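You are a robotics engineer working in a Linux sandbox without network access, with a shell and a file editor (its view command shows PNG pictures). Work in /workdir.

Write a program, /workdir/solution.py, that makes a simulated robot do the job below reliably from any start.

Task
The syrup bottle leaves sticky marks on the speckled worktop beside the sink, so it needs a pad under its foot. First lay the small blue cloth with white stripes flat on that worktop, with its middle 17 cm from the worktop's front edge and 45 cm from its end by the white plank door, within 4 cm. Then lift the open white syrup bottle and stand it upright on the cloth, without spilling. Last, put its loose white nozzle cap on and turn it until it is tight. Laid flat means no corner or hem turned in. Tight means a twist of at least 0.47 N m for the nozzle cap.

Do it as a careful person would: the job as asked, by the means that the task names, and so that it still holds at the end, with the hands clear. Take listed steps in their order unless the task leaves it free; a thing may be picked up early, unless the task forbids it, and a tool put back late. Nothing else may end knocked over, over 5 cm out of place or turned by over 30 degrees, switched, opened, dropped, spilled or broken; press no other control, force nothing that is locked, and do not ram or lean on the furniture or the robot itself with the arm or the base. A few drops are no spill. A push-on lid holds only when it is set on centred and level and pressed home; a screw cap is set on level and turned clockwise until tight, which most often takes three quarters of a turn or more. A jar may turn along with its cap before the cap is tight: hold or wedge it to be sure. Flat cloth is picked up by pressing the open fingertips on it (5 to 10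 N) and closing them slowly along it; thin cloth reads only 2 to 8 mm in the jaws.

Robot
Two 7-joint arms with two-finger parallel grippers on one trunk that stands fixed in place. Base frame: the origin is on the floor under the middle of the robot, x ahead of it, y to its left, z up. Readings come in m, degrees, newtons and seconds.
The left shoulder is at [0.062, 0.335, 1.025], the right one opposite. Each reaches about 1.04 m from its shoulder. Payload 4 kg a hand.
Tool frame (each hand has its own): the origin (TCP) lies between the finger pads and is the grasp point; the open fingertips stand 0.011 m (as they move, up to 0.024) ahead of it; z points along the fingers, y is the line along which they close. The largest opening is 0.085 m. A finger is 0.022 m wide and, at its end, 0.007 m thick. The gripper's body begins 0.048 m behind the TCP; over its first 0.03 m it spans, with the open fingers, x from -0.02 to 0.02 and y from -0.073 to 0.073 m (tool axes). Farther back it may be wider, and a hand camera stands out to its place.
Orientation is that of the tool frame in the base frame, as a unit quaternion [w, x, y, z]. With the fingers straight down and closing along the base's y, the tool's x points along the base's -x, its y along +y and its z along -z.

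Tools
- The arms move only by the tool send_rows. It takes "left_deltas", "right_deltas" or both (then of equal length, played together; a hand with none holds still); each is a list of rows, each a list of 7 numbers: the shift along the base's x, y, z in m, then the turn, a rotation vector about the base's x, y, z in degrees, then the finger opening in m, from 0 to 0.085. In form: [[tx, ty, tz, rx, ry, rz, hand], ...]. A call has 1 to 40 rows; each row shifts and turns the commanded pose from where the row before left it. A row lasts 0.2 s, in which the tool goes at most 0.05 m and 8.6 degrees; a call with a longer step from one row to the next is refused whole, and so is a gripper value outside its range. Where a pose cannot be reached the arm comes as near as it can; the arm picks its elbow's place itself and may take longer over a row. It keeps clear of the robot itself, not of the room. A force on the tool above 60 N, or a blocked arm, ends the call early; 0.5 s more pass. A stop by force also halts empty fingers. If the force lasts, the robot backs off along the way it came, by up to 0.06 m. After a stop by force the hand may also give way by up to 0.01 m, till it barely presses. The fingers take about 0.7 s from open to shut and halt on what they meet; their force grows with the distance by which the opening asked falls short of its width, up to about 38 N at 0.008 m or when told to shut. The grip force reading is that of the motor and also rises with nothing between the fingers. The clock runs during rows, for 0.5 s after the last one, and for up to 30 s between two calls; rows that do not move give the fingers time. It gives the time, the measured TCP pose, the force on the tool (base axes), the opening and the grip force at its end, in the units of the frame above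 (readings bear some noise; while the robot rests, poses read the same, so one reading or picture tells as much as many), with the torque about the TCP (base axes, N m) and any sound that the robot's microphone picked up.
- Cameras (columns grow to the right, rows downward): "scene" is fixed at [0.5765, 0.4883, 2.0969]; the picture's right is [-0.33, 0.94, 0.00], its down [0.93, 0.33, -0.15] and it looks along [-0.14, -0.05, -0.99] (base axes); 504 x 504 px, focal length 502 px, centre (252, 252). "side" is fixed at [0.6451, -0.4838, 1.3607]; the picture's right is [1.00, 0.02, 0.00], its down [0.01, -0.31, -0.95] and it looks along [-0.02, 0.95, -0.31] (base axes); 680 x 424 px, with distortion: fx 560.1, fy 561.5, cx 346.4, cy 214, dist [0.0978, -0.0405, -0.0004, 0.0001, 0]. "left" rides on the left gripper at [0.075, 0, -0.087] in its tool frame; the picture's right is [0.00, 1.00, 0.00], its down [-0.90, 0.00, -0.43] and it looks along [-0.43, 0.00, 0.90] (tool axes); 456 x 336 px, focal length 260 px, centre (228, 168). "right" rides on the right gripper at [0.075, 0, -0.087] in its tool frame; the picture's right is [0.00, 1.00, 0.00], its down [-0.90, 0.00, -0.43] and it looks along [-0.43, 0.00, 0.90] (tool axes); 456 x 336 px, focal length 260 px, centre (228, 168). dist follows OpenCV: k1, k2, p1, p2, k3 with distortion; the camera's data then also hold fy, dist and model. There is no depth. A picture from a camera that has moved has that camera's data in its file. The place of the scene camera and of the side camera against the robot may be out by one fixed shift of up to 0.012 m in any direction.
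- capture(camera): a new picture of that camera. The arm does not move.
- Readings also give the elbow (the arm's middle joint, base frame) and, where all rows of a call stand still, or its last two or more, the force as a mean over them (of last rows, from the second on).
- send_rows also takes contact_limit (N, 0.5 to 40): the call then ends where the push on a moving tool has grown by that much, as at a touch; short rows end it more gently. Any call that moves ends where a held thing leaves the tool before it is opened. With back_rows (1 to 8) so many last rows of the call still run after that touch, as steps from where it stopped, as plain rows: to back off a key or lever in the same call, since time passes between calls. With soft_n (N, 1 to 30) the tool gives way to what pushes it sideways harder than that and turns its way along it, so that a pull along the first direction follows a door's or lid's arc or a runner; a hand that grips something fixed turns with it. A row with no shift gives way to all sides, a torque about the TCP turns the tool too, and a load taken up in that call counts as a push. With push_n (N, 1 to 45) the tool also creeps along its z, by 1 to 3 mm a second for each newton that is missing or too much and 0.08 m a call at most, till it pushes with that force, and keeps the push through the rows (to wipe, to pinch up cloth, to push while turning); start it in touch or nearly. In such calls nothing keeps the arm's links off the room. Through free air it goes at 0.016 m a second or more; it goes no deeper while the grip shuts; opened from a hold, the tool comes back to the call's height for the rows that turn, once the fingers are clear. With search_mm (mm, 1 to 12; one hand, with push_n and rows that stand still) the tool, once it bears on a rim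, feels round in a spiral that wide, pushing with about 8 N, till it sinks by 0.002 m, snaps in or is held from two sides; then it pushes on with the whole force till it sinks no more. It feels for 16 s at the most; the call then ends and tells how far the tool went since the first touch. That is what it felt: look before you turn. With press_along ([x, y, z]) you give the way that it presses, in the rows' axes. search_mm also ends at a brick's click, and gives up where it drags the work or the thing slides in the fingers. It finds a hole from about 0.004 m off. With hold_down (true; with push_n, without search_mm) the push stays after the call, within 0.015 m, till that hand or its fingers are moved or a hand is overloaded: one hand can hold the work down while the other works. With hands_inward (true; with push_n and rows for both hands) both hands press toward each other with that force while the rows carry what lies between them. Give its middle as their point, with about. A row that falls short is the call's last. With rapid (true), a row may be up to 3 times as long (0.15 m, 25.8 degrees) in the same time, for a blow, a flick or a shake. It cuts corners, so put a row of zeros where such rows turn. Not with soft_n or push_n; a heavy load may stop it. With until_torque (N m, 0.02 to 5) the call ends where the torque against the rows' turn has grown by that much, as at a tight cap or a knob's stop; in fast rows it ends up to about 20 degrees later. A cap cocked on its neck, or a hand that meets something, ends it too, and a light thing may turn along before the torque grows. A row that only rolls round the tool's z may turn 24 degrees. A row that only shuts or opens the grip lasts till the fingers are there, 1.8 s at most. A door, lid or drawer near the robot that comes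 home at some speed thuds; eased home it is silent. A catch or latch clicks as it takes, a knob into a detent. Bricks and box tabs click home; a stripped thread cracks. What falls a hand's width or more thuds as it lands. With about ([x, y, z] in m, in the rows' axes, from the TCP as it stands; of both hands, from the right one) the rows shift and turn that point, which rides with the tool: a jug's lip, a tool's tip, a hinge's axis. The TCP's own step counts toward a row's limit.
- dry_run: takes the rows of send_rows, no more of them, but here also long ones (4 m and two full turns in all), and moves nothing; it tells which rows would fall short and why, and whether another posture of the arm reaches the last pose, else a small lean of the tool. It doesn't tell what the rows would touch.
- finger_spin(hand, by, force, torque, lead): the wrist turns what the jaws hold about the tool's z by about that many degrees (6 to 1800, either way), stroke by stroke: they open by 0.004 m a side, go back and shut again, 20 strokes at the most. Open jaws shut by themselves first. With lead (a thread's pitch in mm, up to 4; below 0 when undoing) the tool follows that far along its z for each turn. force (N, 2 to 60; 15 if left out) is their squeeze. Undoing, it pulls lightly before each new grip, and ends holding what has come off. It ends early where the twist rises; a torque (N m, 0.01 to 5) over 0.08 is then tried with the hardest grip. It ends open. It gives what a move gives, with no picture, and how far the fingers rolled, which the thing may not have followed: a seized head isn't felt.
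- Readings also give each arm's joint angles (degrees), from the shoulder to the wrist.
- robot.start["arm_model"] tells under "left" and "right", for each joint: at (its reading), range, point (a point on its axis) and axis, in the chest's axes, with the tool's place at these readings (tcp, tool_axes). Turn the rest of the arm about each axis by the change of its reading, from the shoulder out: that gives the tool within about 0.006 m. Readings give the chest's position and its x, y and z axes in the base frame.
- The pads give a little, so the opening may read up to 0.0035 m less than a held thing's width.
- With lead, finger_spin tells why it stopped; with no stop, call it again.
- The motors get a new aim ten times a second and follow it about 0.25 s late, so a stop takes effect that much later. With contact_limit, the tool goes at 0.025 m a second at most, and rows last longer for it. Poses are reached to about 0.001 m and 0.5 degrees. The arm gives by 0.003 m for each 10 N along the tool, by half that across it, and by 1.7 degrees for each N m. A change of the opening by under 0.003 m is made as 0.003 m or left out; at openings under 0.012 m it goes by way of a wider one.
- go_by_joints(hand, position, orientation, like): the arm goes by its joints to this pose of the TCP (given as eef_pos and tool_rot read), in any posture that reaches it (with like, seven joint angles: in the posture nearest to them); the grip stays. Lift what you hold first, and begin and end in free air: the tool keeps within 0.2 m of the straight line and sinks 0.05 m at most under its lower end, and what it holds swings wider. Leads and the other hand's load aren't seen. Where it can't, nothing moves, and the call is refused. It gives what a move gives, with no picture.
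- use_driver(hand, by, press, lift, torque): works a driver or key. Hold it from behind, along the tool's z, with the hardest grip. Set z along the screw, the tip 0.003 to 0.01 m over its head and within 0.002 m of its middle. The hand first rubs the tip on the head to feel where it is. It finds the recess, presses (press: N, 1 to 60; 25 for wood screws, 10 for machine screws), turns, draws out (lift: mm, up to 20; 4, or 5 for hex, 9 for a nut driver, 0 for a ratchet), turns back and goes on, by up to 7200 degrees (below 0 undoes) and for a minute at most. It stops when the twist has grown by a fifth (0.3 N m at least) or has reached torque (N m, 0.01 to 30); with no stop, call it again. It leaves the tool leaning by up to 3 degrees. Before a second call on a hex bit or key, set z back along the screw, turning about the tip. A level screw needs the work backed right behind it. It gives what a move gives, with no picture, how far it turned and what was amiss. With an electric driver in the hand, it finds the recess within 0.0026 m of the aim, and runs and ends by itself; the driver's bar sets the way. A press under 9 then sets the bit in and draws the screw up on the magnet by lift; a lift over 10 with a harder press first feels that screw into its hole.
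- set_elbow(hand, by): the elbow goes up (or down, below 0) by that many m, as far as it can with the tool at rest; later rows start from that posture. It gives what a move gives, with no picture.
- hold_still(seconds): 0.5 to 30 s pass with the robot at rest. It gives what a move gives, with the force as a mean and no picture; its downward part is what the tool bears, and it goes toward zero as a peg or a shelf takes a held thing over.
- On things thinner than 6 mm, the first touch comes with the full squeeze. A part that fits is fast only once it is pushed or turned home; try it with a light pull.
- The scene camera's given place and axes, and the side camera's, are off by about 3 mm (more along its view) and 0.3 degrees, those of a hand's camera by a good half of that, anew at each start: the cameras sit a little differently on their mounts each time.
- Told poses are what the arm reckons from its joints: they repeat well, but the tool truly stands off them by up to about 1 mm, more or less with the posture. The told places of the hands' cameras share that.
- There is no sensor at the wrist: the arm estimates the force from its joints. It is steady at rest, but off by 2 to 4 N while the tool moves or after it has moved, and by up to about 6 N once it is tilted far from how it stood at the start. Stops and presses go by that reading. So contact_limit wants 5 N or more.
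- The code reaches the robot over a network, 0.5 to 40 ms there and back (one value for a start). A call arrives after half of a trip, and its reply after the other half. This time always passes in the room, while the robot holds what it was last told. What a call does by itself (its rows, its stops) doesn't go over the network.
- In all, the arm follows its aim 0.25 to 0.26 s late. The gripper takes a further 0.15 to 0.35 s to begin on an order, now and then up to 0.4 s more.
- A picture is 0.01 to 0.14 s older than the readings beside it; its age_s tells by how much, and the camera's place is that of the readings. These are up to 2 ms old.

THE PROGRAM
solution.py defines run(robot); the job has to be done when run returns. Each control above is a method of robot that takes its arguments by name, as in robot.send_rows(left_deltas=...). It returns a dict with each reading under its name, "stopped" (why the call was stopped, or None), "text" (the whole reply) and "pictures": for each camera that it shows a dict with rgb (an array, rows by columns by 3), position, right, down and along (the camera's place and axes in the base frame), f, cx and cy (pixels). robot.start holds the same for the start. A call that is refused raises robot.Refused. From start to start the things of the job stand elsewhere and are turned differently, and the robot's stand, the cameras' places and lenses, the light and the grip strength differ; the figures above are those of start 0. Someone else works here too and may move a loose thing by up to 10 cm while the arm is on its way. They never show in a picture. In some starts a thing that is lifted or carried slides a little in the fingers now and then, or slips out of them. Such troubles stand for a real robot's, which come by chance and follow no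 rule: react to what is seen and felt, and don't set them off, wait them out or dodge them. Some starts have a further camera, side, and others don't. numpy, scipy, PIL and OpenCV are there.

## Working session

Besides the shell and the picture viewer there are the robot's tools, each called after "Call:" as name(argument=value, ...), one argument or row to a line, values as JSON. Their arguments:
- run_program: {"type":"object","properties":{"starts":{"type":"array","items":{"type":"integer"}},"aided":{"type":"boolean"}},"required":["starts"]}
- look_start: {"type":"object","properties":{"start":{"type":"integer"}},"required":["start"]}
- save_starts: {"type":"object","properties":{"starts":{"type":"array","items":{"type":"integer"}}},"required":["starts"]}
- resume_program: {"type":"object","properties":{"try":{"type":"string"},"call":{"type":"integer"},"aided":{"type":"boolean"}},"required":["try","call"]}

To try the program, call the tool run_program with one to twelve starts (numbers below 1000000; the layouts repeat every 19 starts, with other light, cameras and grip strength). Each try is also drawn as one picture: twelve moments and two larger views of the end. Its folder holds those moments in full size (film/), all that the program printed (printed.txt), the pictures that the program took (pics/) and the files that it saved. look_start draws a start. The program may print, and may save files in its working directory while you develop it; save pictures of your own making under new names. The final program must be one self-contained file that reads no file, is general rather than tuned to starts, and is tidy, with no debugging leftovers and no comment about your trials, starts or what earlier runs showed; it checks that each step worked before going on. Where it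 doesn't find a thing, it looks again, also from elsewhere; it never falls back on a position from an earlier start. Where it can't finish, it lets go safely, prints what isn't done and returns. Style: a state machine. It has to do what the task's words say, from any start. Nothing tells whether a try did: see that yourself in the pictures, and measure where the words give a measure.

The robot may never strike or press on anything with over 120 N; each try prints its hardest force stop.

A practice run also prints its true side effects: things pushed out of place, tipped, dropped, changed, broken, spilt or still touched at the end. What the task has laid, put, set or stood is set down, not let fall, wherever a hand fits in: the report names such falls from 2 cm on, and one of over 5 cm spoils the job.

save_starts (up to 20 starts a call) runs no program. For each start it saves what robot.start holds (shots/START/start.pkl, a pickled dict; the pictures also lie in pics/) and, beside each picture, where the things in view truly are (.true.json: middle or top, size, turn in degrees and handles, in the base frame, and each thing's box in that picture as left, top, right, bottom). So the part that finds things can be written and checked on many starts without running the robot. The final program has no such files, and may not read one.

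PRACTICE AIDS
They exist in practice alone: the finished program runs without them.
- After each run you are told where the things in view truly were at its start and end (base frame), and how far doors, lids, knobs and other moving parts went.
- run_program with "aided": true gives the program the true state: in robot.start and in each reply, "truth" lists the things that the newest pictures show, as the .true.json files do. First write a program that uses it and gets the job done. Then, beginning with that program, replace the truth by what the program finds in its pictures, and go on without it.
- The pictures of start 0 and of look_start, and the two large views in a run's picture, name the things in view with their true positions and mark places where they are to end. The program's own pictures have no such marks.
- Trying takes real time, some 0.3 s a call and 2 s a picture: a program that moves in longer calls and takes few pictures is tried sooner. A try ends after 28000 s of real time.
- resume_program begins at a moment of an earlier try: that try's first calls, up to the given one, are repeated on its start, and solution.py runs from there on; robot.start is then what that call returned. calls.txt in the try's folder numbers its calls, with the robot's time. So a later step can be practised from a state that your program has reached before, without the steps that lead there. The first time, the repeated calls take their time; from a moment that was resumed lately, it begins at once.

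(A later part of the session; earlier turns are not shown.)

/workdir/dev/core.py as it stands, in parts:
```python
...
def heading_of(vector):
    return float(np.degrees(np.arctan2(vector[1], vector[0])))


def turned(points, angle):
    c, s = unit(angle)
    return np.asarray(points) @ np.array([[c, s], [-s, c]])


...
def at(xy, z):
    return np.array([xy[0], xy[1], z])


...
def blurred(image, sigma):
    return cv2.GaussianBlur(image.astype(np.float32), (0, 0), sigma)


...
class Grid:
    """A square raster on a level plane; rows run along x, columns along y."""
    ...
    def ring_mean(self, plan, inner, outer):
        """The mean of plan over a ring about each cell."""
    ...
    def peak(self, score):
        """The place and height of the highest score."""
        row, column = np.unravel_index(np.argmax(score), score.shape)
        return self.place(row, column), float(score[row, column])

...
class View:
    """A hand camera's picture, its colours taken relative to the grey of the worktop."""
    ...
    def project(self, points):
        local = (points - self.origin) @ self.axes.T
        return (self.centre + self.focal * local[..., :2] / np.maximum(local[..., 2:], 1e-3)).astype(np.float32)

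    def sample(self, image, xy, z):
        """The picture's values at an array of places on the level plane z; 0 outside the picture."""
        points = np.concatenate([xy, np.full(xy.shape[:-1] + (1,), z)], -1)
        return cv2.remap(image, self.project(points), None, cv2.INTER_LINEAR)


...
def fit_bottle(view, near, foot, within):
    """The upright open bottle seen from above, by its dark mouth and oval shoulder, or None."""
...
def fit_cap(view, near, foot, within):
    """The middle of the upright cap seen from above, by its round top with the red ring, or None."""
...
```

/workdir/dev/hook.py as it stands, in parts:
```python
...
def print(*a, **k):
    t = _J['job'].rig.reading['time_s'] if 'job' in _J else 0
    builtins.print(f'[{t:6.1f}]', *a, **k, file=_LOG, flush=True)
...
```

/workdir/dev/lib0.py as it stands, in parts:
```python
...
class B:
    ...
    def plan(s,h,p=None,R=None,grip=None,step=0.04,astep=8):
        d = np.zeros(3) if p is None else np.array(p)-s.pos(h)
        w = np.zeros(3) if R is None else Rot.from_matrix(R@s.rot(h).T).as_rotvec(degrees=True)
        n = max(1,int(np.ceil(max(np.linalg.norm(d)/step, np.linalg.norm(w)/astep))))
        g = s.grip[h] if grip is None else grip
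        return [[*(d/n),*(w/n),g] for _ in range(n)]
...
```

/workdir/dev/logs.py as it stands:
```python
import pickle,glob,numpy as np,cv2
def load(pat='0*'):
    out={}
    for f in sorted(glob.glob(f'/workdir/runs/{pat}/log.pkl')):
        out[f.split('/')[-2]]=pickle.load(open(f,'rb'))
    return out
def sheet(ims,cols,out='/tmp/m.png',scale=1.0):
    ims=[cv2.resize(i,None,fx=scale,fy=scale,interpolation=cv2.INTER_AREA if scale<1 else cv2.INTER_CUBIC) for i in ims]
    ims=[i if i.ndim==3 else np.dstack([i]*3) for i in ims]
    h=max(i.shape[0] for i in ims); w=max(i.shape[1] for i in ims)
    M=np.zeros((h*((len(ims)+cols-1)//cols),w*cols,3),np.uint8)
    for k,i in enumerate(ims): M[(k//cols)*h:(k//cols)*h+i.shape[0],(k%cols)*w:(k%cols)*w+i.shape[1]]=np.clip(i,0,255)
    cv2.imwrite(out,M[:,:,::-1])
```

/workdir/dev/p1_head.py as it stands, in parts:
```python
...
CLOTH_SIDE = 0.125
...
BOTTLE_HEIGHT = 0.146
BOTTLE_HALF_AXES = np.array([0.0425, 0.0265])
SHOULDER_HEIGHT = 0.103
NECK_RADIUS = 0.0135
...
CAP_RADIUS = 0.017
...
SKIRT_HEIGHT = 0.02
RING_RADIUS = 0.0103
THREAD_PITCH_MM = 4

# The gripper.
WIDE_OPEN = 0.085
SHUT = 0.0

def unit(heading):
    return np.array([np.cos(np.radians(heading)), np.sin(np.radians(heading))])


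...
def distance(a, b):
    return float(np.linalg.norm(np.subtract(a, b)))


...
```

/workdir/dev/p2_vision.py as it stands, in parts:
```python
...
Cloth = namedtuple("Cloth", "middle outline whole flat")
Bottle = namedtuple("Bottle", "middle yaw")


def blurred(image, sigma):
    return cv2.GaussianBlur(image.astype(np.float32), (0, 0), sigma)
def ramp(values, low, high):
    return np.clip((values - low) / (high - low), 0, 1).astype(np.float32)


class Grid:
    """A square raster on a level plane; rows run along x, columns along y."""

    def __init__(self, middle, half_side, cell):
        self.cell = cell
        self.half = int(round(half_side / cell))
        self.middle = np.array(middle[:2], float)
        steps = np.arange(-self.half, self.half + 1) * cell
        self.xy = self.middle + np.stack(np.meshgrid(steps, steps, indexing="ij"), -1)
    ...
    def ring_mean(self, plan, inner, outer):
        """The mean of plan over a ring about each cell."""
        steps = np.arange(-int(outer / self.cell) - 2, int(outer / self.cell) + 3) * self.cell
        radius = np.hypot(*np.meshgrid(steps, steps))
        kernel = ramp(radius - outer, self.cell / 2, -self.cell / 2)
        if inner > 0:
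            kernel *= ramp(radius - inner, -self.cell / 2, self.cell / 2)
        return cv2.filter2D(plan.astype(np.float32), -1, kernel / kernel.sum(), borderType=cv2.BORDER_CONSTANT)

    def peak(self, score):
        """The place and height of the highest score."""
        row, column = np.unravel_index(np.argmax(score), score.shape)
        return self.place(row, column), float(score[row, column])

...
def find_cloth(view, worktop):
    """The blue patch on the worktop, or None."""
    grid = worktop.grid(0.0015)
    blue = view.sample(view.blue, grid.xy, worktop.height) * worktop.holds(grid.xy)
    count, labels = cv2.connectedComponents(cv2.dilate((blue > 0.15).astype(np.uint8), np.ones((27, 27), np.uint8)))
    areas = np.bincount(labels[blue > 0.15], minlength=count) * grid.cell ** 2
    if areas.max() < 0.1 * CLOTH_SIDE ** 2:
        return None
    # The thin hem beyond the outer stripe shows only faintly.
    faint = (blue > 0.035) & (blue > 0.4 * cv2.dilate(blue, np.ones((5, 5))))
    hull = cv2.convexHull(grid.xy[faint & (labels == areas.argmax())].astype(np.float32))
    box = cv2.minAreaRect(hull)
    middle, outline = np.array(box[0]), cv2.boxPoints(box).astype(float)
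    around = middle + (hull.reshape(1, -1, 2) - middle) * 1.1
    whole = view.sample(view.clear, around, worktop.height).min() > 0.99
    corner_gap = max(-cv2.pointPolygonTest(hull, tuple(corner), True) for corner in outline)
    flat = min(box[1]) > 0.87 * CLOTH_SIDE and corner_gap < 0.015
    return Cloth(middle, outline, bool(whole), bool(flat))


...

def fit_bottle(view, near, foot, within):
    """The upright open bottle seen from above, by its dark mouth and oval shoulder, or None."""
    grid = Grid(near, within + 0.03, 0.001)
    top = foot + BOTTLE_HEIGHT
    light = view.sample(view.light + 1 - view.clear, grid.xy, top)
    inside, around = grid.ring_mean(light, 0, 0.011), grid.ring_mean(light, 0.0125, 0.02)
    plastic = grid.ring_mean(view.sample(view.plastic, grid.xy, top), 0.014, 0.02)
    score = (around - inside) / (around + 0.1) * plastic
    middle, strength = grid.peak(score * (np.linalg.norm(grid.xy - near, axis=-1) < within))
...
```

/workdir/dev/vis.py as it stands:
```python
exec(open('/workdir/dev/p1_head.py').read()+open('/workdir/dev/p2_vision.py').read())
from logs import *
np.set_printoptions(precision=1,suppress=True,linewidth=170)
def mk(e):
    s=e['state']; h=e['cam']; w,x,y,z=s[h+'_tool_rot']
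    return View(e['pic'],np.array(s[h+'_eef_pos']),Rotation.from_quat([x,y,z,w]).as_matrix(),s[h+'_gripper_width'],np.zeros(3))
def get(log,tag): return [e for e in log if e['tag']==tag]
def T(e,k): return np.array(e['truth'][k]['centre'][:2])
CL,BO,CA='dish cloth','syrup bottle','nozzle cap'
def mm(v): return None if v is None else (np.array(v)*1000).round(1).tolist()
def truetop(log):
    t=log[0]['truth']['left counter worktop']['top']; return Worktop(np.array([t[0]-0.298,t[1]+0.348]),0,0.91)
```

Call:
run_program(
  starts=[100,102,104,106,109,110],
  aided=true,
)

```text
start 100: the program ran to its end; ended at 57 s after 43 calls; force stops 0; side effects: none; picture: runs/015_start100/film.png
truly, at the start (base frame, m): dish cloth middle [0.754, 0.347, 0.911], its own corners [[0.691, 0.415, 0.913], [0.689, 0.29, 0.912], [0.813, 0.281, 0.911], [0.816, 0.407, 0.912]], 100% lying open; left counter worktop top [0.688, 0.468, 0.91], turned -90.0 degrees; syrup bottle middle [0.617, 0.628, 0.983], turned 45.0 degrees; nozzle cap middle [0.53, 0.21, 0.94], turned 90.0 degrees
truly, at the end (base frame, m): dish cloth middle [0.754, 0.347, 0.911], its own corners [[0.693, 0.416, 0.913], [0.688, 0.291, 0.912], [0.813, 0.281, 0.911], [0.817, 0.406, 0.912]], 100% lying open; left counter worktop top [0.688, 0.468, 0.91], turned -90.0 degrees; syrup bottle middle [0.617, 0.628, 0.983], turned 45.0 degrees; nozzle cap middle [0.696, 0.391, 0.923], turned 124.0 degrees
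truly, parts that move: second light switch rocker turns from -7 (shut) to 7 (open) degrees: 7 at the start, 7 to 7 on the way, 7 at the end; light switch rocker turns from -7 (shut) to 7 (open) degrees: 7 at the start, 7 to 7 on the way, 7 at the end; fridge switch rocker turns from -7 (shut) to 7 (open) degrees: 7 at the start, 7 to 7 on the way, 7 at the end

start 102: the program ran to its end; ended at 53 s after 42 calls; force stops 0; side effects: none; picture: runs/015_start102/film.png
truly, at the start (base frame, m): dish cloth middle [0.754, 0.397, 0.911], its own corners [[0.691, 0.465, 0.913], [0.689, 0.34, 0.912], [0.813, 0.331, 0.911], [0.816, 0.457, 0.912]], 100% lying open; left counter worktop top [0.688, 0.518, 0.91], turned -90.0 degrees; syrup bottle middle [0.483, 0.594, 0.983], turned 46.0 degrees; nozzle cap middle [0.53, 0.26, 0.94], turned 90.0 degrees
truly, at the end (base frame, m): dish cloth middle [0.754, 0.397, 0.911], its own corners [[0.691, 0.465, 0.913], [0.689, 0.34, 0.912], [0.813, 0.331, 0.911], [0.816, 0.457, 0.912]], 100% lying open; left counter worktop top [0.688, 0.518, 0.91], turned -90.0 degrees; syrup bottle middle [0.483, 0.594, 0.983], turned 46.0 degrees; nozzle cap middle [0.692, 0.466, 0.923], turned 124.0 degrees
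truly, parts that move: second light switch rocker turns from -7 (shut) to 7 (open) degrees: 7 at the start, 7 to 7 on the way, 7 at the end; light switch rocker turns from -7 (shut) to 7 (open) degrees: 7 at the start, 7 to 7 on the way, 7 at the end

start 104: the program ran to its end; ended at 55 s after 43 calls; force stops 0; side effects: syrup strawberry is still touched; picture: runs/015_start104/film.png
truly, at the start (base frame, m): dish cloth middle [0.753, 0.397, 0.911], its own corners [[0.691, 0.465, 0.913], [0.688, 0.34, 0.912], [0.813, 0.332, 0.911], [0.815, 0.457, 0.912]], 100% lying open; left counter worktop top [0.688, 0.518, 0.91], turned -90.0 degrees; syrup bottle middle [0.632, 0.525, 0.983], turned 4.0 degrees; nozzle cap middle [0.53, 0.26, 0.94], turned 90.0 degrees
truly, at the end (base frame, m): dish cloth middle [0.756, 0.398, 0.911], its own corners [[0.696, 0.468, 0.913], [0.688, 0.343, 0.912], [0.813, 0.33, 0.911], [0.82, 0.455, 0.912]], 100% lying open; left counter worktop top [0.688, 0.518, 0.91], turned -90.0 degrees; syrup bottle middle [0.631, 0.528, 0.983], turned 4.0 degrees; nozzle cap middle [0.704, 0.447, 0.923], turned 96.0 degrees
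truly, parts that move: second light switch rocker turns from -7 (shut) to 7 (open) degrees: 7 at the start, 7 to 7 on the way, 7 at the end

start 106: the program ran to its end; ended at 56 s after 43 calls; force stops 0; side effects: none; picture: runs/015_start106/film.png
truly, at the start (base frame, m): dish cloth middle [0.753, 0.347, 0.911], its own corners [[0.691, 0.415, 0.913], [0.689, 0.29, 0.912], [0.813, 0.282, 0.911], [0.815, 0.407, 0.912]], 100% lying open; left counter worktop top [0.688, 0.468, 0.91], turned -90.0 degrees; syrup bottle middle [0.562, 0.62, 0.983], turned -78.0 degrees; nozzle cap middle [0.53, 0.21, 0.94], turned 90.0 degrees
truly, at the end (base frame, m): dish cloth middle [0.754, 0.348, 0.911], its own corners [[0.691, 0.415, 0.913], [0.689, 0.29, 0.912], [0.813, 0.281, 0.911], [0.816, 0.407, 0.912]], 100% lying open; left counter worktop top [0.688, 0.468, 0.91], turned -90.0 degrees; syrup bottle middle [0.562, 0.62, 0.983], turned -78.0 degrees; nozzle cap middle [0.689, 0.354, 0.923], turned 87.0 degrees
truly, parts that move: fridge switch rocker turns from -7 (shut) to 7 (open) degrees: 7 at the start, 7 to 7 on the way, 7 at the end

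start 109: the program ran to its end; ended at 54 s after 43 calls; force stops 0; side effects: none; picture: runs/015_start109/film.png
truly, at the start (base frame, m): dish cloth middle [0.704, 0.347, 0.911], its own corners [[0.641, 0.415, 0.913], [0.639, 0.29, 0.912], [0.763, 0.281, 0.911], [0.766, 0.407, 0.912]], 100% lying open; left counter worktop top [0.638, 0.468, 0.91], turned -90.0 degrees; syrup bottle middle [0.653, 0.513, 0.983], turned -143.0 degrees; nozzle cap middle [0.48, 0.21, 0.94], turned 90.0 degrees
truly, at the end (base frame, m): dish cloth middle [0.705, 0.348, 0.911], its own corners [[0.645, 0.418, 0.913], [0.638, 0.293, 0.912], [0.762, 0.28, 0.911], [0.769, 0.405, 0.912]], 100% lying open; left counter worktop top [0.638, 0.468, 0.91], turned -90.0 degrees; syrup bottle middle [0.653, 0.513, 0.983], turned -143.0 degrees; nozzle cap middle [0.641, 0.398, 0.923], turned 103.0 degrees; tap spout middle [0.8, -0.179, 1.182], turned to 0.0 degrees (shut 0.0, open 60.0)
truly, parts that move: fridge switch rocker turns from -7 (shut) to 7 (open) degrees: 7 at the start, 7 to 7 on the way, 7 at the end; tap spout turns from 0 (shut) to 60 (open) degrees: 0 at the start, 0 to 0 on the way, 0 at the end

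start 110: the program ran to its end; ended at 56 s after 43 calls; force stops 0; side effects: none; picture: runs/015_start110/film.png
truly, at the start (base frame, m): dish cloth middle [0.753, 0.447, 0.911], its own corners [[0.691, 0.515, 0.913], [0.688, 0.39, 0.912], [0.813, 0.382, 0.911], [0.815, 0.507, 0.912]], 100% lying open; left counter worktop top [0.688, 0.568, 0.91], turned -90.0 degrees; syrup bottle middle [0.527, 0.683, 0.983], turned -60.0 degrees; nozzle cap middle [0.53, 0.31, 0.94], turned 90.0 degrees; tap spout middle [0.85, -0.079, 1.182], turned to 0.0 degrees (shut 0.0, open 60.0)
truly, at the end (base frame, m): dish cloth middle [0.753, 0.448, 0.911], its own corners [[0.691, 0.515, 0.913], [0.688, 0.39, 0.912], [0.813, 0.382, 0.911], [0.815, 0.507, 0.912]], 100% lying open; left counter worktop top [0.688, 0.568, 0.91], turned -90.0 degrees; syrup bottle middle [0.527, 0.683, 0.983], turned -60.0 degrees; nozzle cap middle [0.609, 0.486, 0.923], turned -31.0 degrees; tap spout middle [0.85, -0.079, 1.182], turned to 0.0 degrees (shut 0.0, open 60.0)
truly, parts that move: tap spout turns from 0 (shut) to 60 (open) degrees: 0 at the start, 0 to 0 on the way, 0 at the end; fridge switch rocker turns from -7 (shut) to 7 (open) degrees: 7 at the start, 7 to 7 on the way, 7 at the end
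```

```bash
cd /workdir/runs; for d in 015*; do tail -1 $d/log.txt; done; cd ../dev; python3 -c "
from logs import *
L=load('015*')
sheet([e['pic']['rgb'][20:240,110:350] for l in L.values() for e in l if e['tag']=='lying'],6,scale=1.0)
"
```

```text
[  56.5] {'name': 'nozzle cap', 'centre': [0.696, 0.391, 0.923], 'size': [0.034, 0.034, 0.06], 'yaw': 124.0, 'tilt': 110, 'foot_top_z': [0.89, 0.956]}
[  53.3] {'name': 'nozzle cap', 'centre': [0.692, 0.466, 0.923], 'size': [0.034, 0.034, 0.06], 'yaw': 124.0, 'tilt': 109, 'foot_top_z': [0.894, 0.952]}
[  54.9] {'name': 'nozzle cap', 'centre': [0.704, 0.447, 0.923], 'size': [0.034, 0.034, 0.06], 'yaw': 96.0, 'tilt': 109, 'foot_top_z': [0.893, 0.953]}
[  56.2] {'name': 'nozzle cap', 'centre': [0.689, 0.354, 0.923], 'size': [0.034, 0.034, 0.06], 'yaw': 87.0, 'tilt': 110, 'foot_top_z': [0.891, 0.956]}
[  54.3] {'name': 'nozzle cap', 'centre': [0.641, 0.398, 0.923], 'size': [0.034, 0.034, 0.06], 'yaw': 103.0, 'tilt': 108, 'foot_top_z': [0.897, 0.949]}
[  56.3] {'name': 'nozzle cap', 'centre': [0.609, 0.486, 0.923], 'size': [0.034, 0.034, 0.06], 'yaw': -31.0, 'tilt': 109, 'foot_top_z': [0.891, 0.955]}
```

View /tmp/m.png

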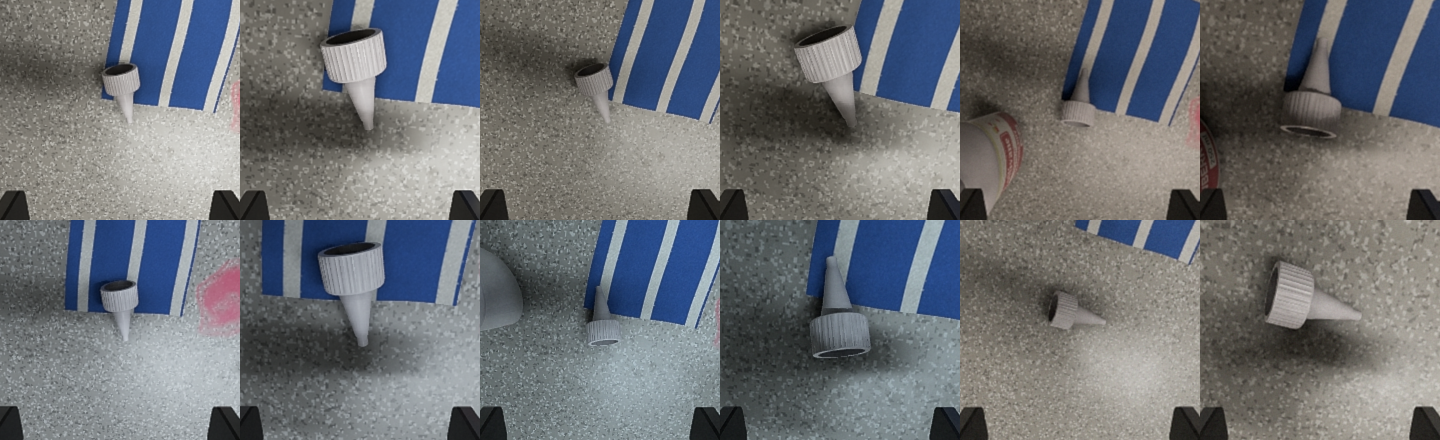

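```bash
cd /workdir/dev; cat > t3.py <<'E'
from vis import *
L=load('01[01]*')
R=[]
for k,l in L.items():
    s=get(l,'seat_cap')
    if not s: continue
    e=s[-1]; st=e['state']; tcp=np.array(st['left_eef_pos']); w,x,y,z=st['left_tool_rot']; M=Rotation.from_quat([x,y,z,w]).as_matrix()
    h=heading_of(M[:2,0])
    g=get(l,'grip_cap'); gt=np.array(g[-1]['state']['left_eef_pos']); w,x,y,z=g[-1]['state']['left_tool_rot']; hg=heading_of(Rotation.from_quat([x,y,z,w]).as_matrix()[:2,0])
    r=np.hstack([turned(T(e,CA)-tcp[:2],-h),turned(T(e,BO)-tcp[:2],-h),turned(T(g[0],CA)-gt[:2],-hg),turned(T(g[-1],CA)-gt[:2],-hg),e['err'][:2]])*1000
    R.append(r); print(k[4:],round(h),round(hg),r, e['truth'][CA]['tilt'])
print(np.mean(R,0),np.std(R,0))
E
python3 t3.py; python3 - <<'E'
import pickle
l=pickle.load(open('/workdir/runs/011_start100/log.pkl','rb'))
print(l[-1]['state'].keys())
print(l[-1]['state'])
E
```

```text
start20 -8 -11 [-1.1 -0.5  0.8 -0.2 -0.9  1.1 -0.7  0.2 -0.6 -0.3] 0
start28 -10 -9 [-0.7  0.6 -0.7  0.6 -0.5  1.2 -0.3  0.3 -1.7 -1.3] 0
start100 -16 -15 [-1.7  1.4 -0.8  1.7 -1.8  0.6 -1.8  0.6  1.1 -0.5] 0
start101 -7 -11 [-1.4  0.5 -0.4  0.7 -1.2 -0.  -1.2 -0.   0.4  0.7] 0
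start102 -10 -9 [-1.6 -0.2  0.7 -1.8 -1.5 -0.3 -1.5 -0.3  0.9 -0.2] 0
start103 -9 -10 [-0.2  0.4  1.  -0.5  0.2  0.5  0.4 -0.4 -2.2 -0.5] 0
start105 -15 -17 [-2.6  0.3  0.6  0.2 -1.8  0.2 -1.8  0.2  0.7  1.3] 1
start106 -16 -15 [ 0.5  0.   0.5  0.   0.2  0.1  0.2  0.1 -1.8  1.4] 0
start107 -8 -10 [-2.2  0.1 -1.2  0.2 -1.8 -0.3 -1.9  0.7 -0.2 -1.6] 2
start108 -8 -10 [-0.6  0.4  0.4  0.6 -0.4  0.1 -0.4  0.1 -0.3  0. ] 1
start109 -15 -17 [-1.  -0.4 -0.6  1.8 -1.3  0.4 -1.  -0.6 -1.5 -0.2] 1
start110 -5 -3 [ 0.4  0.   0.4  0.  -0.3 -0.3 -0.3 -0.3 -0.9 -0.3] 0
start111 -15 -17 [-0.8 -0.3  1.8  1.4 -0.7  0.5 -0.4 -0.4 -1.3  0.4] 0
[-1.   0.2  0.2  0.4 -0.9  0.3 -0.8 -0.  -0.6 -0.1] [0.9 0.5 0.8 0.9 0.7 0.5 0.7 0.4 1.1 0.8]
dict_keys(['stopped', 'time_s', 'left_eef_pos', 'left_tool_rot', 'left_force', 'left_ft_torque', 'left_gripper_width', 'left_grasp_force', 'left_joint angles', 'left_elbow', 'right_eef_pos', 'right_tool_rot', 'right_force', 'right_ft_torque', 'right_gripper_width', 'right_grasp_force', 'right_joint angles', 'right_elbow', "left joints allow a turn about the tool's z of", 'chest position', 'chest axes'])
{'stopped': None, 'time_s': 168.8, 'left_eef_pos': [0.4948, 0.3688, 1.1892], 'left_tool_rot': [-0.003, 0.994, 0.041, 0.105], 'left_force': [-1.1, -1.1, -0.1], 'left_ft_torque': [0.02, 0.0, 0.04], 'left_gripper_width': 0.0851, 'left_grasp_force': 0.0, 'left_joint angles': [-18.6, 9.3, -16.7, 71.7, 3.0, 87.4, -2.0], 'left_elbow': [0.121, 0.3562, 1.44], 'right_eef_pos': [0.4894, 0.2961, 1.0577], 'right_tool_rot': [-0.287, 0.687, 0.341, 0.574], 'right_force': [-0.1, 1.7, 1.6], 'right_ft_torque': [-0.17, 0.17, -0.26], 'right_gripper_width': 0.0851, 'right_grasp_force': 0.0, 'right_joint angles': [53.0, 38.2, -6.3, 103.2, -8.4, -41.7, 9.1], 'right_elbow': [0.221, -0.1261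, 1.3562], "left joints allow a turn about the tool's z of": [180.0, -170.0], 'chest position': [-0.0001, 0.0, 1.0249], 'chest axes': [[1.0, 0.0, 0.0], [0.0, 1.0, 0.0], [0.0, 0.0, 1.0]]}
```

```bash
cd /workdir/dev; cat > t4.py <<'E'
from vis import *
L=load('01[01]*')
R=[];ims=[]
def mk2(e):
    s=e['state']; h=e['cam']; w,x,y,z=s[h+'_tool_rot']; M=Rotation.from_quat([x,y,z,w]).as_matrix()
    return View(e['pic'],np.array(s[h+'_eef_pos']),M,s[h+'_gripper_width'],e['err']),heading_of(M[:2,0])
for k,l in L.items():
    g=get(l,'grip_cap')
    if not g: continue
    e=g[1]; v,h=mk2(e); t=T(e,CA)
    c=fit_cap(v,t,0.91,0.03)
    gr=Grid(c,0.03,0.0002)
    li=blurred(np.log(v.sample(v.light,gr.xy,0.93)+0.1),1.5); pl=v.sample(v.plastic,gr.xy,0.93)
    sc=gr.ring_mean(pl,0.0145,0.0168)-gr.ring_mean(pl,0.0172,0.0195)
    c2=gr.peak(sc*(np.linalg.norm(gr.xy-c,axis=-1)<0.004))[0]
    gt=np.array(g[-1]['state']['left_eef_pos'])
    r=np.hstack([turned(t-c,-h),turned(t-c2,-h),turned(gt[:2]-c,-h)])*1000; R.append(r); print(k,r,v.origin[2].round(3))
    im=v.sample(np.asarray(e['pic']['rgb']),Grid(c,0.022,0.0002).xy,0.93).copy(); cv2.circle(im,(110,110),85,(255,0,0),1); cv2.circle(im,(110,110),2,(0,255,0),1); ims.append(im)
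print(np.mean(R,0),np.std(R,0))
sheet(ims,7)
E
python3 t4.py
```

```text
010_start20 [-1.2  1.   0.7  0.8 -0.3 -0.2] 1.09
010_start28 [-0.5  0.6  0.9  0.5 -0.  -0.6] 1.089
011_start100 [-1.5  1.1 -0.2  0.9  0.3  0.5] 1.091
011_start101 [-0.7  0.2  0.7  0.   0.5  0.2] 1.09
011_start102 [-1.4 -0.4  0.1 -0.6  0.1 -0.1] 1.091
011_start103 [-0.3  0.7  1.   0.3 -0.5  0.1] 1.089
011_start105 [-1.1  0.5  0.1  0.9  0.7  0.3] 1.091
011_start106 [-0.2  0.1  1.2 -0.5 -0.4  0.1] 1.091
011_start107 [-1.4 -0.  -0.4 -0.3  0.4  0.3] 1.09
011_start108 [-0.4  0.1  0.6 -0.1  0.  -0. ] 1.09
011_start109 [-1.5 -0.2  0.2 -0.2 -0.2 -0.6] 1.09
011_start110 [-0.2  0.2  1.  -0.3  0.1  0.5] 1.09
011_start111 [-0.3  0.2  1.1  0.4  0.4 -0.3] 1.09
[-0.8  0.3  0.5  0.1  0.1  0. ] [0.5 0.4 0.5 0.5 0.4 0.3]
```

View /tmp/m.png

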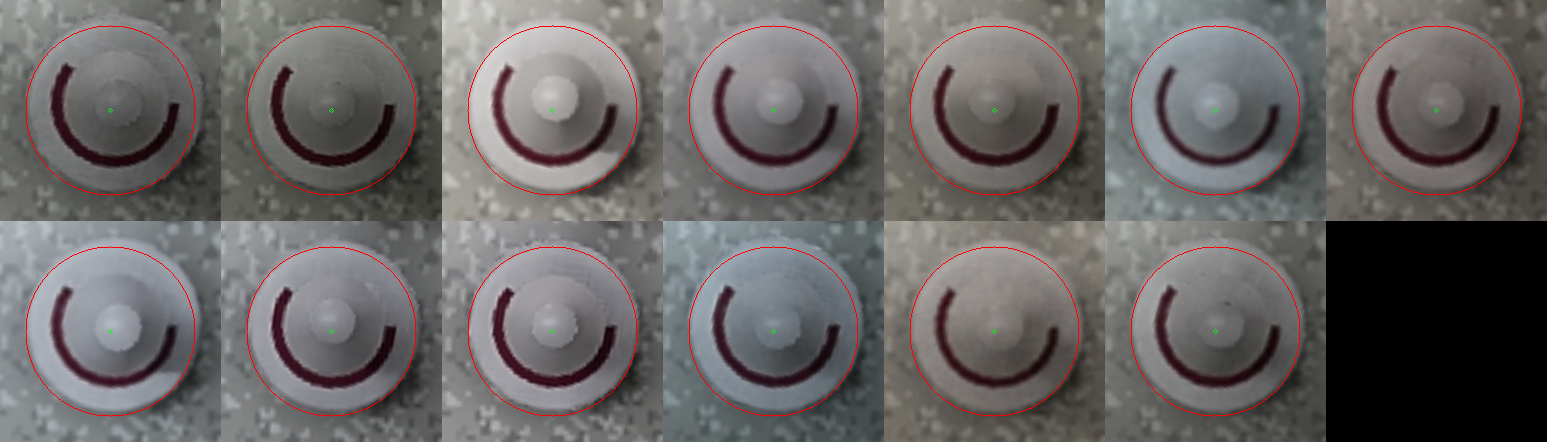

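```bash
cd /workdir/dev; python3 - <<'E'
import pickle,glob
for f in sorted(glob.glob('/workdir/shots/*/start.pkl'),key=lambda f:int(f.split('/')[-2])):
    s=pickle.load(open(f,'rb')); print(f.split('/')[-2],s['left_eef_pos'],s['right_eef_pos'],s['right_tool_rot'],s['right_joint angles'])
E
cat > t5.py <<'E'
from vis import *
import vis
L=load('01[01]*')
def mk2(e):
    s=e['state']; h=e['cam']; w,x,y,z=s[h+'_tool_rot']; M=Rotation.from_quat([x,y,z,w]).as_matrix()
    return View(e['pic'],np.array(s[h+'_eef_pos']),M,s[h+'_gripper_width'],e['err']),heading_of(M[:2,0])
for r in (0.0103,0.0107,0.011,0.0113):
  vis.RING_RADIUS=r
  for i in (0,1):
    R=[]
    for k,l in L.items():
        g=get(l,'grip_cap')
        if not g: continue
        e=g[i]; v,h=mk2(e); t=T(e,CA)
        R.append(turned(t-fit_cap(v,t,0.91,0.03),-h)*1000)
    print(r,i,np.mean(R,0),np.std(R,0))
ims=[]
for k,l in load('015*').items():
    for e in get(l,'lying'):
        v=mk(e); g=Grid(T(e,CA),0.055,0.0005)
        ims+=[v.sample(v.plastic,g.xy,0.927)*255]
        print(k,fit_cap(v,T(e,CA),0.91,0.11),fit_bottle(v,T(e,CA),0.91,0.11))
sheet(ims,6)
E
python3 t5.py
```

```text
0 [0.3786, 0.4996, 1.1676] [0.4586, 0.0336, 1.1672] [0.0, 0.0, 1.0, 0.0] [42.2, 35.6, 0.0, 34.0, 0.0, 110.4, 137.8]
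1 [0.3828, 0.4965, 1.1672] [0.4576, 0.036, 1.1675] [0.0, -0.001, 1.0, -0.001] [42.0, 35.9, -1.7, 33.3, 1.1, 110.8, 137.1]
2 [0.3159, 0.4422, 1.1668] [0.4594, 0.0106, 1.1671] [0.0, 0.0, 1.0, 0.001] [40.1, 32.5, -0.6, 39.7, 0.3, 107.8, 139.6]
3 [0.3601, 0.5075, 1.1671] [0.4592, 0.0026, 1.1671] [-0.001, -0.001, 1.0, 0.002] [38.3, 31.5, -3.0, 41.4, 1.5, 107.1, 139.6]
4 [0.2587, 0.3804, 1.2468] [0.4592, 0.0252, 1.167] [0.0, 0.0, 1.0, 0.0] [41.3, 34.4, -0.5, 36.2, 0.3, 109.4, 138.4]
5 [0.3815, 0.4977, 1.1668] [0.4596, 0.0025, 1.1676] [0.001, -0.002, 1.0, 0.001] [38.3, 31.4, -3.1, 41.5, 1.7, 107.0, 139.7]
6 [0.2991, 0.454, 1.2262] [0.4574, 0.0469, 1.167] [0.001, 0.001, 1.0, 0.001] [43.8, 37.3, 1.6, 30.8, -1.1, 111.8, 136.9]
7 [0.402, 0.4388, 1.167] [0.3759, 0.0158, 1.224] [0.0, -0.001, 1.0, 0.001] [50.2, 25.4, 6.4, 40.5, -3.0, 114.2, 134.4]
8 [0.4059, 0.4898, 1.1675] [0.3686, 0.0736, 1.1667] [-0.001, 0.001, 1.0, 0.0] [53.0, 29.2, 1.4, 45.2, -0.7, 105.6, 127.9]
9 [0.319, 0.3315, 1.2043] [0.3755, 0.0075, 1.2409] [0.002, -0.001, 1.0, 0.002] [46.6, 25.7, -0.4, 36.5, 0.2, 117.5, 133.2]
10 [0.3208, 0.4391, 1.1674] [0.3743, 0.0366, 1.222] [0.0, -0.001, 1.0, 0.001] [53.4, 28.1, 10.7, 36.5, -5.6, 115.7, 133.7]
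11 [0.3672, 0.4005, 1.167] [0.4595, 0.0208, 1.1667] [0.0, 0.0, 1.0, -0.001] [41.2, 33.9, 0.1, 37.2, 0.0, 109.0, 138.8]
12 [0.336, 0.4271, 1.2146] [0.4585, 0.0292, 1.1673] [0.0, -0.001, 1.0, 0.001] [41.9, 34.9, 0.1, 35.2, -0.1, 109.8, 138.2]
13 [0.4264, 0.444, 1.1667] [0.372, 0.0569, 1.1673] [0.0, 0.0, 1.0, 0.001] [51.1, 27.1, 0.4, 48.6, -0.2, 104.2, 129.2]
14 [0.3427, 0.4215, 1.1977] [0.3707, 0.0616, 1.1673] [0.0, -0.001, 1.0, 0.0] [52.7, 27.6, 2.7, 47.8, -1.4, 104.6, 129.5]
15 [0.3721, 0.3957, 1.1669] [0.4591, 0.032, 1.167] [0.0, 0.001, 1.0, 0.0] [42.2, 35.4, 0.3, 34.4, -0.2, 110.2, 138.0]
16 [0.3034, 0.3453, 1.2171] [0.3711, 0.0626, 1.1672] [0.0, 0.0, 1.0, 0.0] [51.7, 27.8, 0.6, 47.4, -0.3, 104.7, 128.7]
17 [0.3397, 0.4245, 1.198] [0.4603, 0.0002, 1.1671] [-0.001, 0.002, 1.0, 0.001] [38.3, 31.3, -2.3, 41.6, 1.2, 107.1, 139.8]
18 [0.3061, 0.3423, 1.2166] [0.4595, 0.013, 1.1669] [0.0, 0.0, 1.0, 0.0] [40.4, 32.8, -0.4, 39.1, 0.3, 108.1, 139.4]
19 [0.3686, 0.399, 1.1668] [0.3762, 0.0202, 1.2342] [0.0, 0.001, 1.0, 0.001] [49.5, 27.1, 4.4, 35.6, -2.3, 117.3, 133.3]
0.0103 0 [-0.7  0.4] [0.5 0.8]
0.0103 1 [-0.8  0.3] [0.5 0.4]
0.0107 0 [-0.3  0.3] [0.5 0.7]
0.0107 1 [-0.4  0.2] [0.5 0.4]
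0.011 0 [0.1 0.3] [0.5 0.8]
0.011 1 [-0.   0.1] [0.5 0.4]
0.0113 0 [0.5 0.2] [0.5 0.8]
0.0113 1 [0.3 0.1] [0.5 0.4]
015_start100 None None
015_start100 None None
015_start102 None None
015_start102 None None
015_start104 None None
015_start104 None None
015_start106 [0.7 0.3] None
015_start106 None None
015_start109 None Bottle(middle=array([0.7, 0.5]), yaw=55.0)
015_start109 None None
015_start110 None None
015_start110 None None
```

View /tmp/m.png

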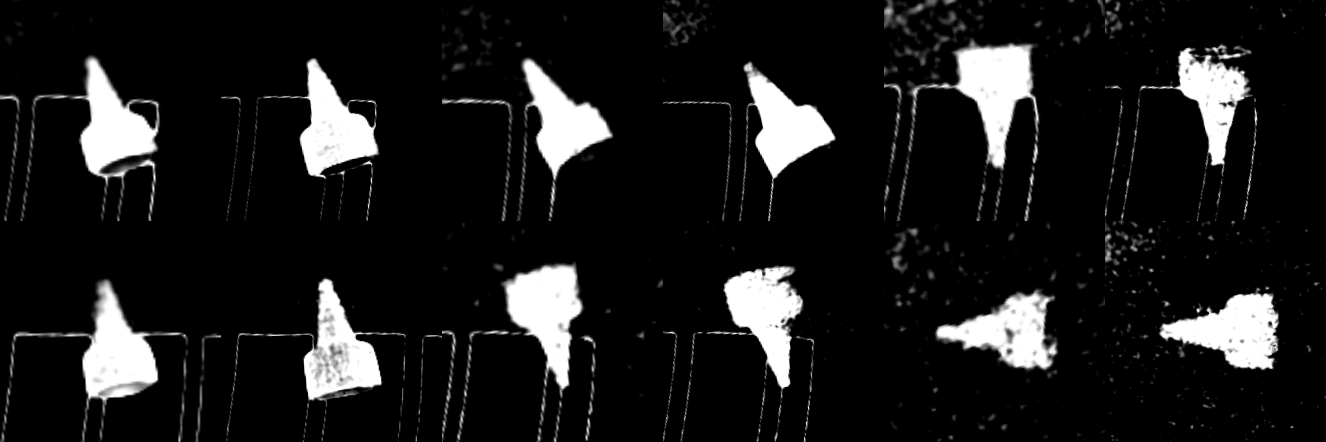

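View /workdir/runs/011_start105/film.png

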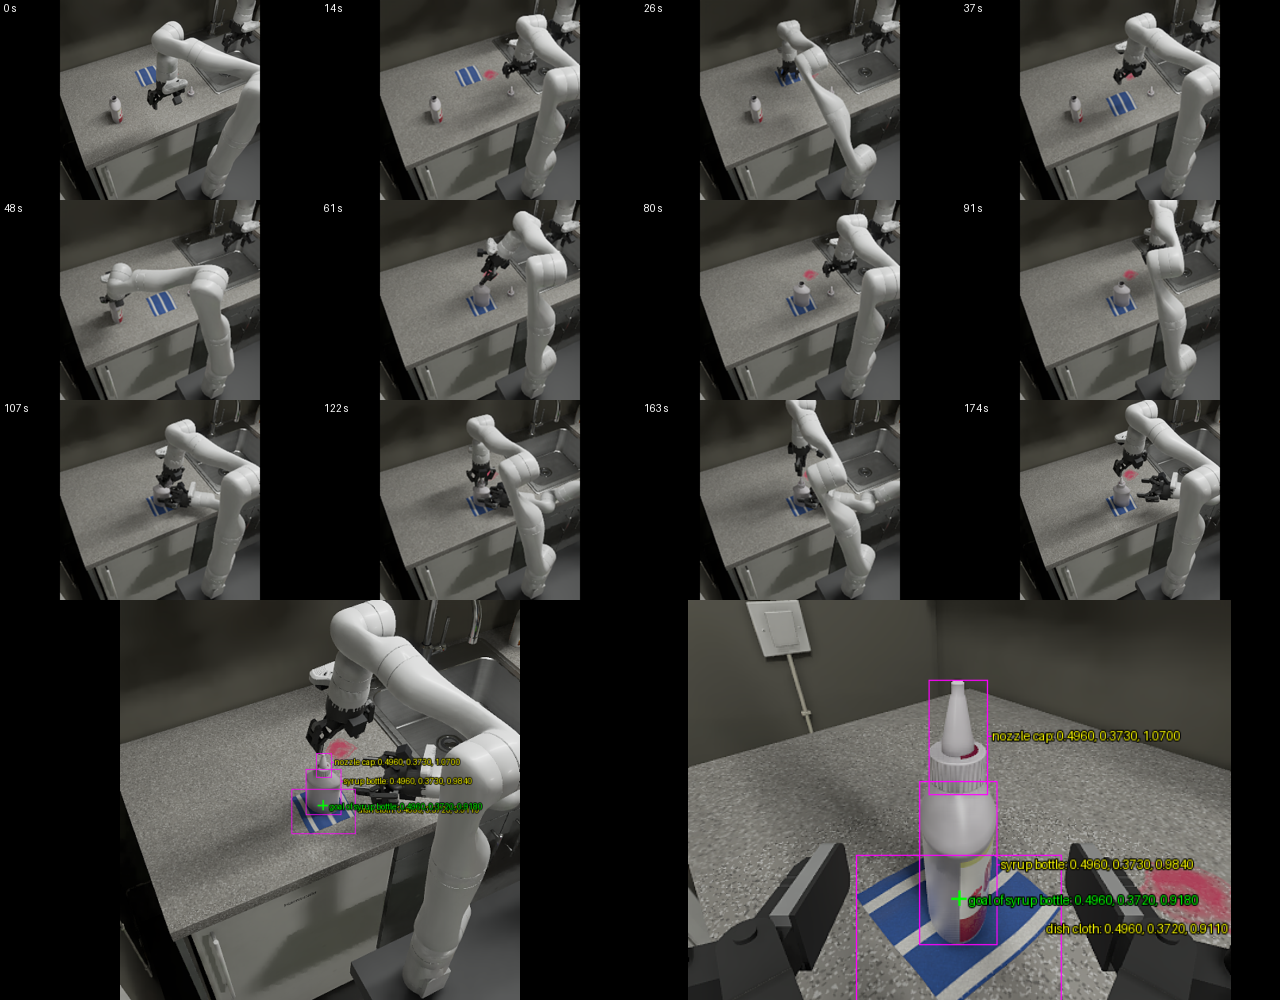

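```bash
cd /workdir/dev; python3 - <<'E'
import re
s=open('p1_head.py').read()
s=s.replace("RING_RADIUS = 0.0103\n","ARC_RADIUS = 0.011\nSEATING_DEPTH = 0.013\n")
s=s.replace("THREAD_PITCH_MM = 4\n","THREAD_PITCH_MM = 4\n# A toppled cap rests on its skirt's edge and its nozzle's tip.\nTOPPLED_ANGLE = 109\nTOPPLED_SKIRT_HEIGHT = 0.0195\n")
open('p1_head.py','w').write(s)
s=open('p2_vision.py').read()
s=s.replace('Bottle = namedtuple("Bottle", "middle yaw")\n','Bottle = namedtuple("Bottle", "middle yaw")\n# The middle of the skirt and, for a toppled cap, the heading from its nozzle to its skirt.\nCap = namedtuple("Cap", "middle lying", defaults=[None])\n')
s=s.replace('''        return cv2.filter2D(plan.astype(np.float32), -1, kernel / kernel.sum(), borderType=cv2.BORDER_CONSTANT)
''','''        return mean_under(kernel, plan)
''')
s=s.replace('''class Grid:''','''def mean_under(kernel, plan):
    return cv2.filter2D(plan.astype(np.float32), -1, kernel / kernel.sum(), borderType=cv2.BORDER_CONSTANT)


class Grid:''')
s=s.replace('''    def peak(self, score):
        """The place and height of the highest score."""
''','''    def peak(self, score, within=np.inf):
        """The place and height of the highest score within a distance of the middle."""
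        score = np.where(np.linalg.norm(self.xy - self.middle, axis=-1) < within, score, -np.inf)
''')
s=s.replace('''    flat = min(box[1]) > 0.87 * CLOTH_SIDE and corner_gap < 0.015
''','''    flat = cv2.contourArea(hull) > 0.8 * CLOTH_SIDE ** 2 and corner_gap < 0.027
''')
i=s.index('def fit_bottle')
s=s[:i]+'''def fit_mouth(view, near, top, within):
    """The middle of the bottle's dark mouth seen from above, or None."""
    grid = Grid(near, within + 0.03, 0.001)
    light = view.sample(view.light + 1 - view.clear, grid.xy, top)
    inside, around = grid.ring_mean(light, 0, 0.011), grid.ring_mean(light, 0.0125, 0.02)
    plastic = grid.ring_mean(view.sample(view.plastic, grid.xy, top), 0.014, 0.02)
    middle, strength = grid.peak((around - inside) / (around + 0.1) * plastic, within)
    if strength < 0.2:
        return None
    grid = Grid(middle, 0.02, 0.0002)
    light = np.sqrt(view.sample(view.light, grid.xy, top))
    rim = grid.ring_mean(light, NECK_RADIUS - 0.001, NECK_RADIUS + 0.0003)
    return grid.peak(rim - grid.ring_mean(light, NECK_RADIUS - 0.0028, NECK_RADIUS - 0.0015), 0.005)[0]


def fit_arc(view, near, top, within):
    """The middle of the cap's top seen from above, by the dark red arc on the white plastic, or None."""
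    grid = Grid(near, within + 0.03, 0.0005)
    inner, outer = ARC_RADIUS - 0.0008, ARC_RADIUS + 0.0008

    def arc(grid):
        light = np.log(np.maximum(view.sample(view.light + 1 - view.clear, grid.xy, top), 0) + 0.1)
        dark_red = view.sample(view.red, grid.xy, top) - light
        beside = np.maximum(grid.ring_mean(dark_red, outer + 0.001, outer + 0.003),
                            grid.ring_mean(dark_red, inner - 0.003, inner - 0.001))
        return grid.ring_mean(dark_red, inner, outer) - beside

    plastic = view.sample(view.plastic, grid.xy, top)
    white = np.minimum(grid.ring_mean(plastic, 0, 0.008), grid.ring_mean(plastic, 0.0135, CAP_RADIUS - 0.0005))
    middle, strength = grid.peak(white * arc(grid), within)
    STRENGTH.append(strength)
    if strength < 0.1:
        return None
    grid = Grid(middle, 0.02, 0.0002)
    return grid.peak(arc(grid), 0.003)[0]


def fit_oval(view, middle, floor):
    """The upright bottle about this middle, by its oval shoulder, or None."""
    circle = unit(np.arange(0, 360, 5)).T
    yaws = np.arange(-90, 90, 1.0)

    def on_oval(image, growth):
        ovals = np.array([turned(circle * (BOTTLE_HALF_AXES + growth), yaw) for yaw in yaws])
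        return view.sample(image, middle + ovals, floor + SHOULDER_HEIGHT)

    seen = on_oval(view.clear, 0.004)
    plastic = np.mean([on_oval(view.plastic, -gap) - on_oval(view.plastic, gap) for gap in (0.002, 0.004)], axis=0)
    edge = np.minimum(np.abs(on_oval(view.light, -0.001) - on_oval(view.light, 0.001)), 0.25)
    fit = ((plastic + 2 * edge) * seen).mean(axis=1)
    STRENGTH.append(fit.max())
    return Bottle(middle, float(yaws[fit.argmax()])) if fit.max() > 0.25 else None


def fit_open_bottle(view, near, floor, within):
    middle = fit_mouth(view, near, floor + BOTTLE_HEIGHT, within)
    return None if middle is None else fit_oval(view, middle, floor)


def fit_capped_bottle(view, near, floor, within):
    middle = fit_arc(view, near, floor + BOTTLE_HEIGHT - SEATING_DEPTH + SKIRT_HEIGHT, within)
    return None if middle is None else fit_oval(view, middle, floor)


def fit_standing_cap(view, near, floor, within):
    middle = fit_arc(view, near, floor + SKIRT_HEIGHT, within)
    return None if middle is None else Cap(middle)


def fit_toppled_cap(view, near, floor, within):
    """The cap on its side seen from above, by the outline of its skirt and nozzle, or None."""
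    grid = Grid(near, within + 0.06, 0.001)
    plastic = view.sample(view.plastic, grid.xy, floor + CAP_RADIUS)
    offsets = Grid((0, 0), 0.056, grid.cell).xy

    def fit(heading):
        along, across = np.moveaxis(turned(offsets, -heading), -1, 0)
        skirt = ramp(np.maximum(np.abs(along + 0.002) - 0.011, np.abs(across) - CAP_RADIUS), 0.0005, -0.0005)
        cone = np.abs(across) - np.interp(along, [-0.047, -0.013], [0.003, 0.0095])
        nozzle = ramp(np.maximum(np.abs(along + 0.03) - 0.017, cone), 0.0005, -0.0005)
        whole = np.maximum(skirt, nozzle)
        border = cv2.dilate(whole, cv2.getStructuringElement(cv2.MORPH_ELLIPSE, (13, 13))) - whole
        inside = np.sqrt(np.maximum(mean_under(skirt, plastic) * mean_under(nozzle, plastic), 0))
        middle, strength = grid.peak(inside - mean_under(border, plastic), within)
        return strength, heading, middle

    rough = max(map(fit, range(0, 360, 15)))[1]
    strength, heading, middle = max(map(fit, range(rough - 10, rough + 11, 2)))
    STRENGTH.append(strength)
    return Cap(middle, float(heading)) if strength > 0.5 else None


def fit_cap(view, near, floor, within):
    return fit_standing_cap(view, near, floor, within) or fit_toppled_cap(view, near, floor, within)

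STRENGTH = []
'''
open('p2_vision.py','w').write(s)
E
cat > t6.py <<'E'
from vis import *
import time
np.set_printoptions(precision=2)
def mk2(e):
    s=e['state']; h=e['cam']; w,x,y,z=s[h+'_tool_rot']; M=Rotation.from_quat([x,y,z,w]).as_matrix()
    return View(e['pic'],np.array(s[h+'_eef_pos']),M,s[h+'_gripper_width'],e.get('err',np.zeros(3)))
from collections import defaultdict
S=defaultdict(list); E=defaultdict(list)
L={**load('01[015]*'),**load('00[78]*')}
for k,l in L.items():
    seen=Counter()
    for i,e in enumerate(l):
        if e['cam']!='left' or CA not in e['truth'] or BO not in e['truth']: continue
        seen[e['tag']]+=1
        if seen[e['tag']]>3: continue
        v=mk2(e); o=v.origin[:2]; hgt=v.origin[2]-0.91
        cap=e['truth'][CA]; c=T(e,CA); b=T(e,BO)
        held=e['state']['left_gripper_width']<0.04
        standing=cap['centre'][2]<0.945 and cap['tilt']<10; lying=cap['tilt']>60; on=abs(cap['centre'][2]-1.072)<0.006 and not held
        if e['tag'] in('measure_worktop','over',None,'survey1','survey2','survey3') or hgt<0.25 or held: continue
        near=distance(o,c)
        r=fit_arc(v,o,0.93,0.11); st=STRENGTH[-1]
        if standing and near<0.1: S['stand true'].append(st); E['stand'].append(None if r is None else distance(r,c))
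        elif lying or near>0.125: S['stand false'].append((round(st,2),k,i))
        t0=time.time(); r=fit_toppled_cap(v,o,0.91,0.11); st=STRENGTH[-1]; dt=time.time()-t0
        if lying and near<0.1: S['lying true'].append(st); print(k,r.lying,mm(turned(r.middle-c,-r.lying)),round(dt,2))
        elif not lying: S['lying false'].append((round(st,2),k,i))
        if distance(o,b)<0.06:
            r=fit_arc(v,o,1.063,0.11); st=STRENGTH[-1]
            if on: S['capped true'].append(st); fit_oval(v,r,0.91); S['oval true'].append(STRENGTH[-1]); E['capped'].append(distance(r,c))
            else: S['capped false'].append((round(st,2),k,i))
        m=fit_mouth(v,o,1.056,0.11)
        if m is not None:
            fit_oval(v,m,0.91)
            if distance(m,b)<0.01 and not on: S['oval true'].append(STRENGTH[-1])
            else: S['oval false'].append((round(STRENGTH[-1],2),k,i))
for k,x in S.items(): print(k,len(x),np.sort(x)[:8] if 'true' in k else sorted(x)[-4:])
for k,x in E.items(): print(k,sum(a is None for a in x),mm(np.sort([a for a in x if a is not None])[-6:]))
E
time python3 t6.py
```

```text
015_start100 19.0 [17.5, -1.8] 0.51
015_start102 32.0 [17.7, 1.4] 0.52
015_start104 182.0 [21.6, -0.5] 0.51
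015_start106 9.0 [22.1, 0.8] 0.5
015_start109 193.0 [20.9, 0.1] 0.54
015_start110 92.0 [17.4, -0.1] 0.53
stand false 278 [(0.2, '011_start107', 13), (0.2, '011_start111', 9), (0.22, '007_start6', 5), (0.22, '011_start109', 9)]
lying false 362 [(0.55, '008_start8', 7), (0.57, '007_start3', 6), (0.59, '007_start2', 6), (0.61, '007_start1', 6)]
capped false 197 [(0.17, '007_start2', 6), (0.17, '007_start6', 6), (0.22, '011_start107', 3), (0.22, '011_start109', 10)]
oval true 211 [0.49 0.51 0.52 0.56 0.57 0.58 0.63 0.65]
stand true 51 [0.22 0.29 0.32 0.33 0.34 0.34 0.34 0.36]
capped true 13 [0.39 0.48 0.51 0.59 0.61 0.62 0.63 0.63]
oval false 27 [(np.float32(0.71), '007_start4', 27), (np.float32(0.77), '007_start6', 27), (np.float32(0.82), '008_start12', 28), (np.float32(0.83), '007_start1', 27)]
lying true 6 [0.75 0.77 0.78 0.79 0.79 0.85]
stand 0 [2.2, 2.3, 2.7, 2.9, 3.2, 3.3]
capped 0 [1.0, 1.0, 1.1, 1.2, 1.3, 1.5]
real	4m27.997s
user	4m22.855s
sys	0m6.665s
```

```bash
cd /workdir/dev; cat >> vis.py <<'E'
def mk2(e):
    s=e['state']; h=e['cam']; w,x,y,z=s[h+'_tool_rot']; M=Rotation.from_quat([x,y,z,w]).as_matrix()
    return View(e['pic'],np.array(s[h+'_eef_pos']),M,s[h+'_gripper_width'],e.get('err',np.zeros(3)))
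def marked(e,v,p,z):
    im=np.asarray(e['pic']['rgb']).copy()
    if p is not None: cv2.circle(im,tuple(int(a) for a in v.project(at(p,z))),4,(0,255,0),1)
    return im
E
cat > t7.py <<'E'
from vis import *
L={**load('011*'),**load('00[78]*')}
ims=[]
for k,i in (('011_start107',13),('007_start6',5),('011_start109',9)):
    e=L[k][i]; v=mk2(e); ims.append(marked(e,v,fit_arc(v,v.origin[:2],0.93,0.11),0.93))
for k,i in (('008_start8',7),('007_start3',6),('007_start1',6)):
    e=L[k][i]; v=mk2(e); ims.append(marked(e,v,fit_toppled_cap(v,v.origin[:2],0.91,0.11).middle,0.93))
for k,i in (('007_start4',27),('008_start12',28),('007_start1',27)):
    e=L[k][i]; v=mk2(e); ims.append(marked(e,v,fit_mouth(v,v.origin[:2],1.056,0.11),1.056))
sheet(ims,3)
E
python3 t7.py; nproc
```

```text
2
```

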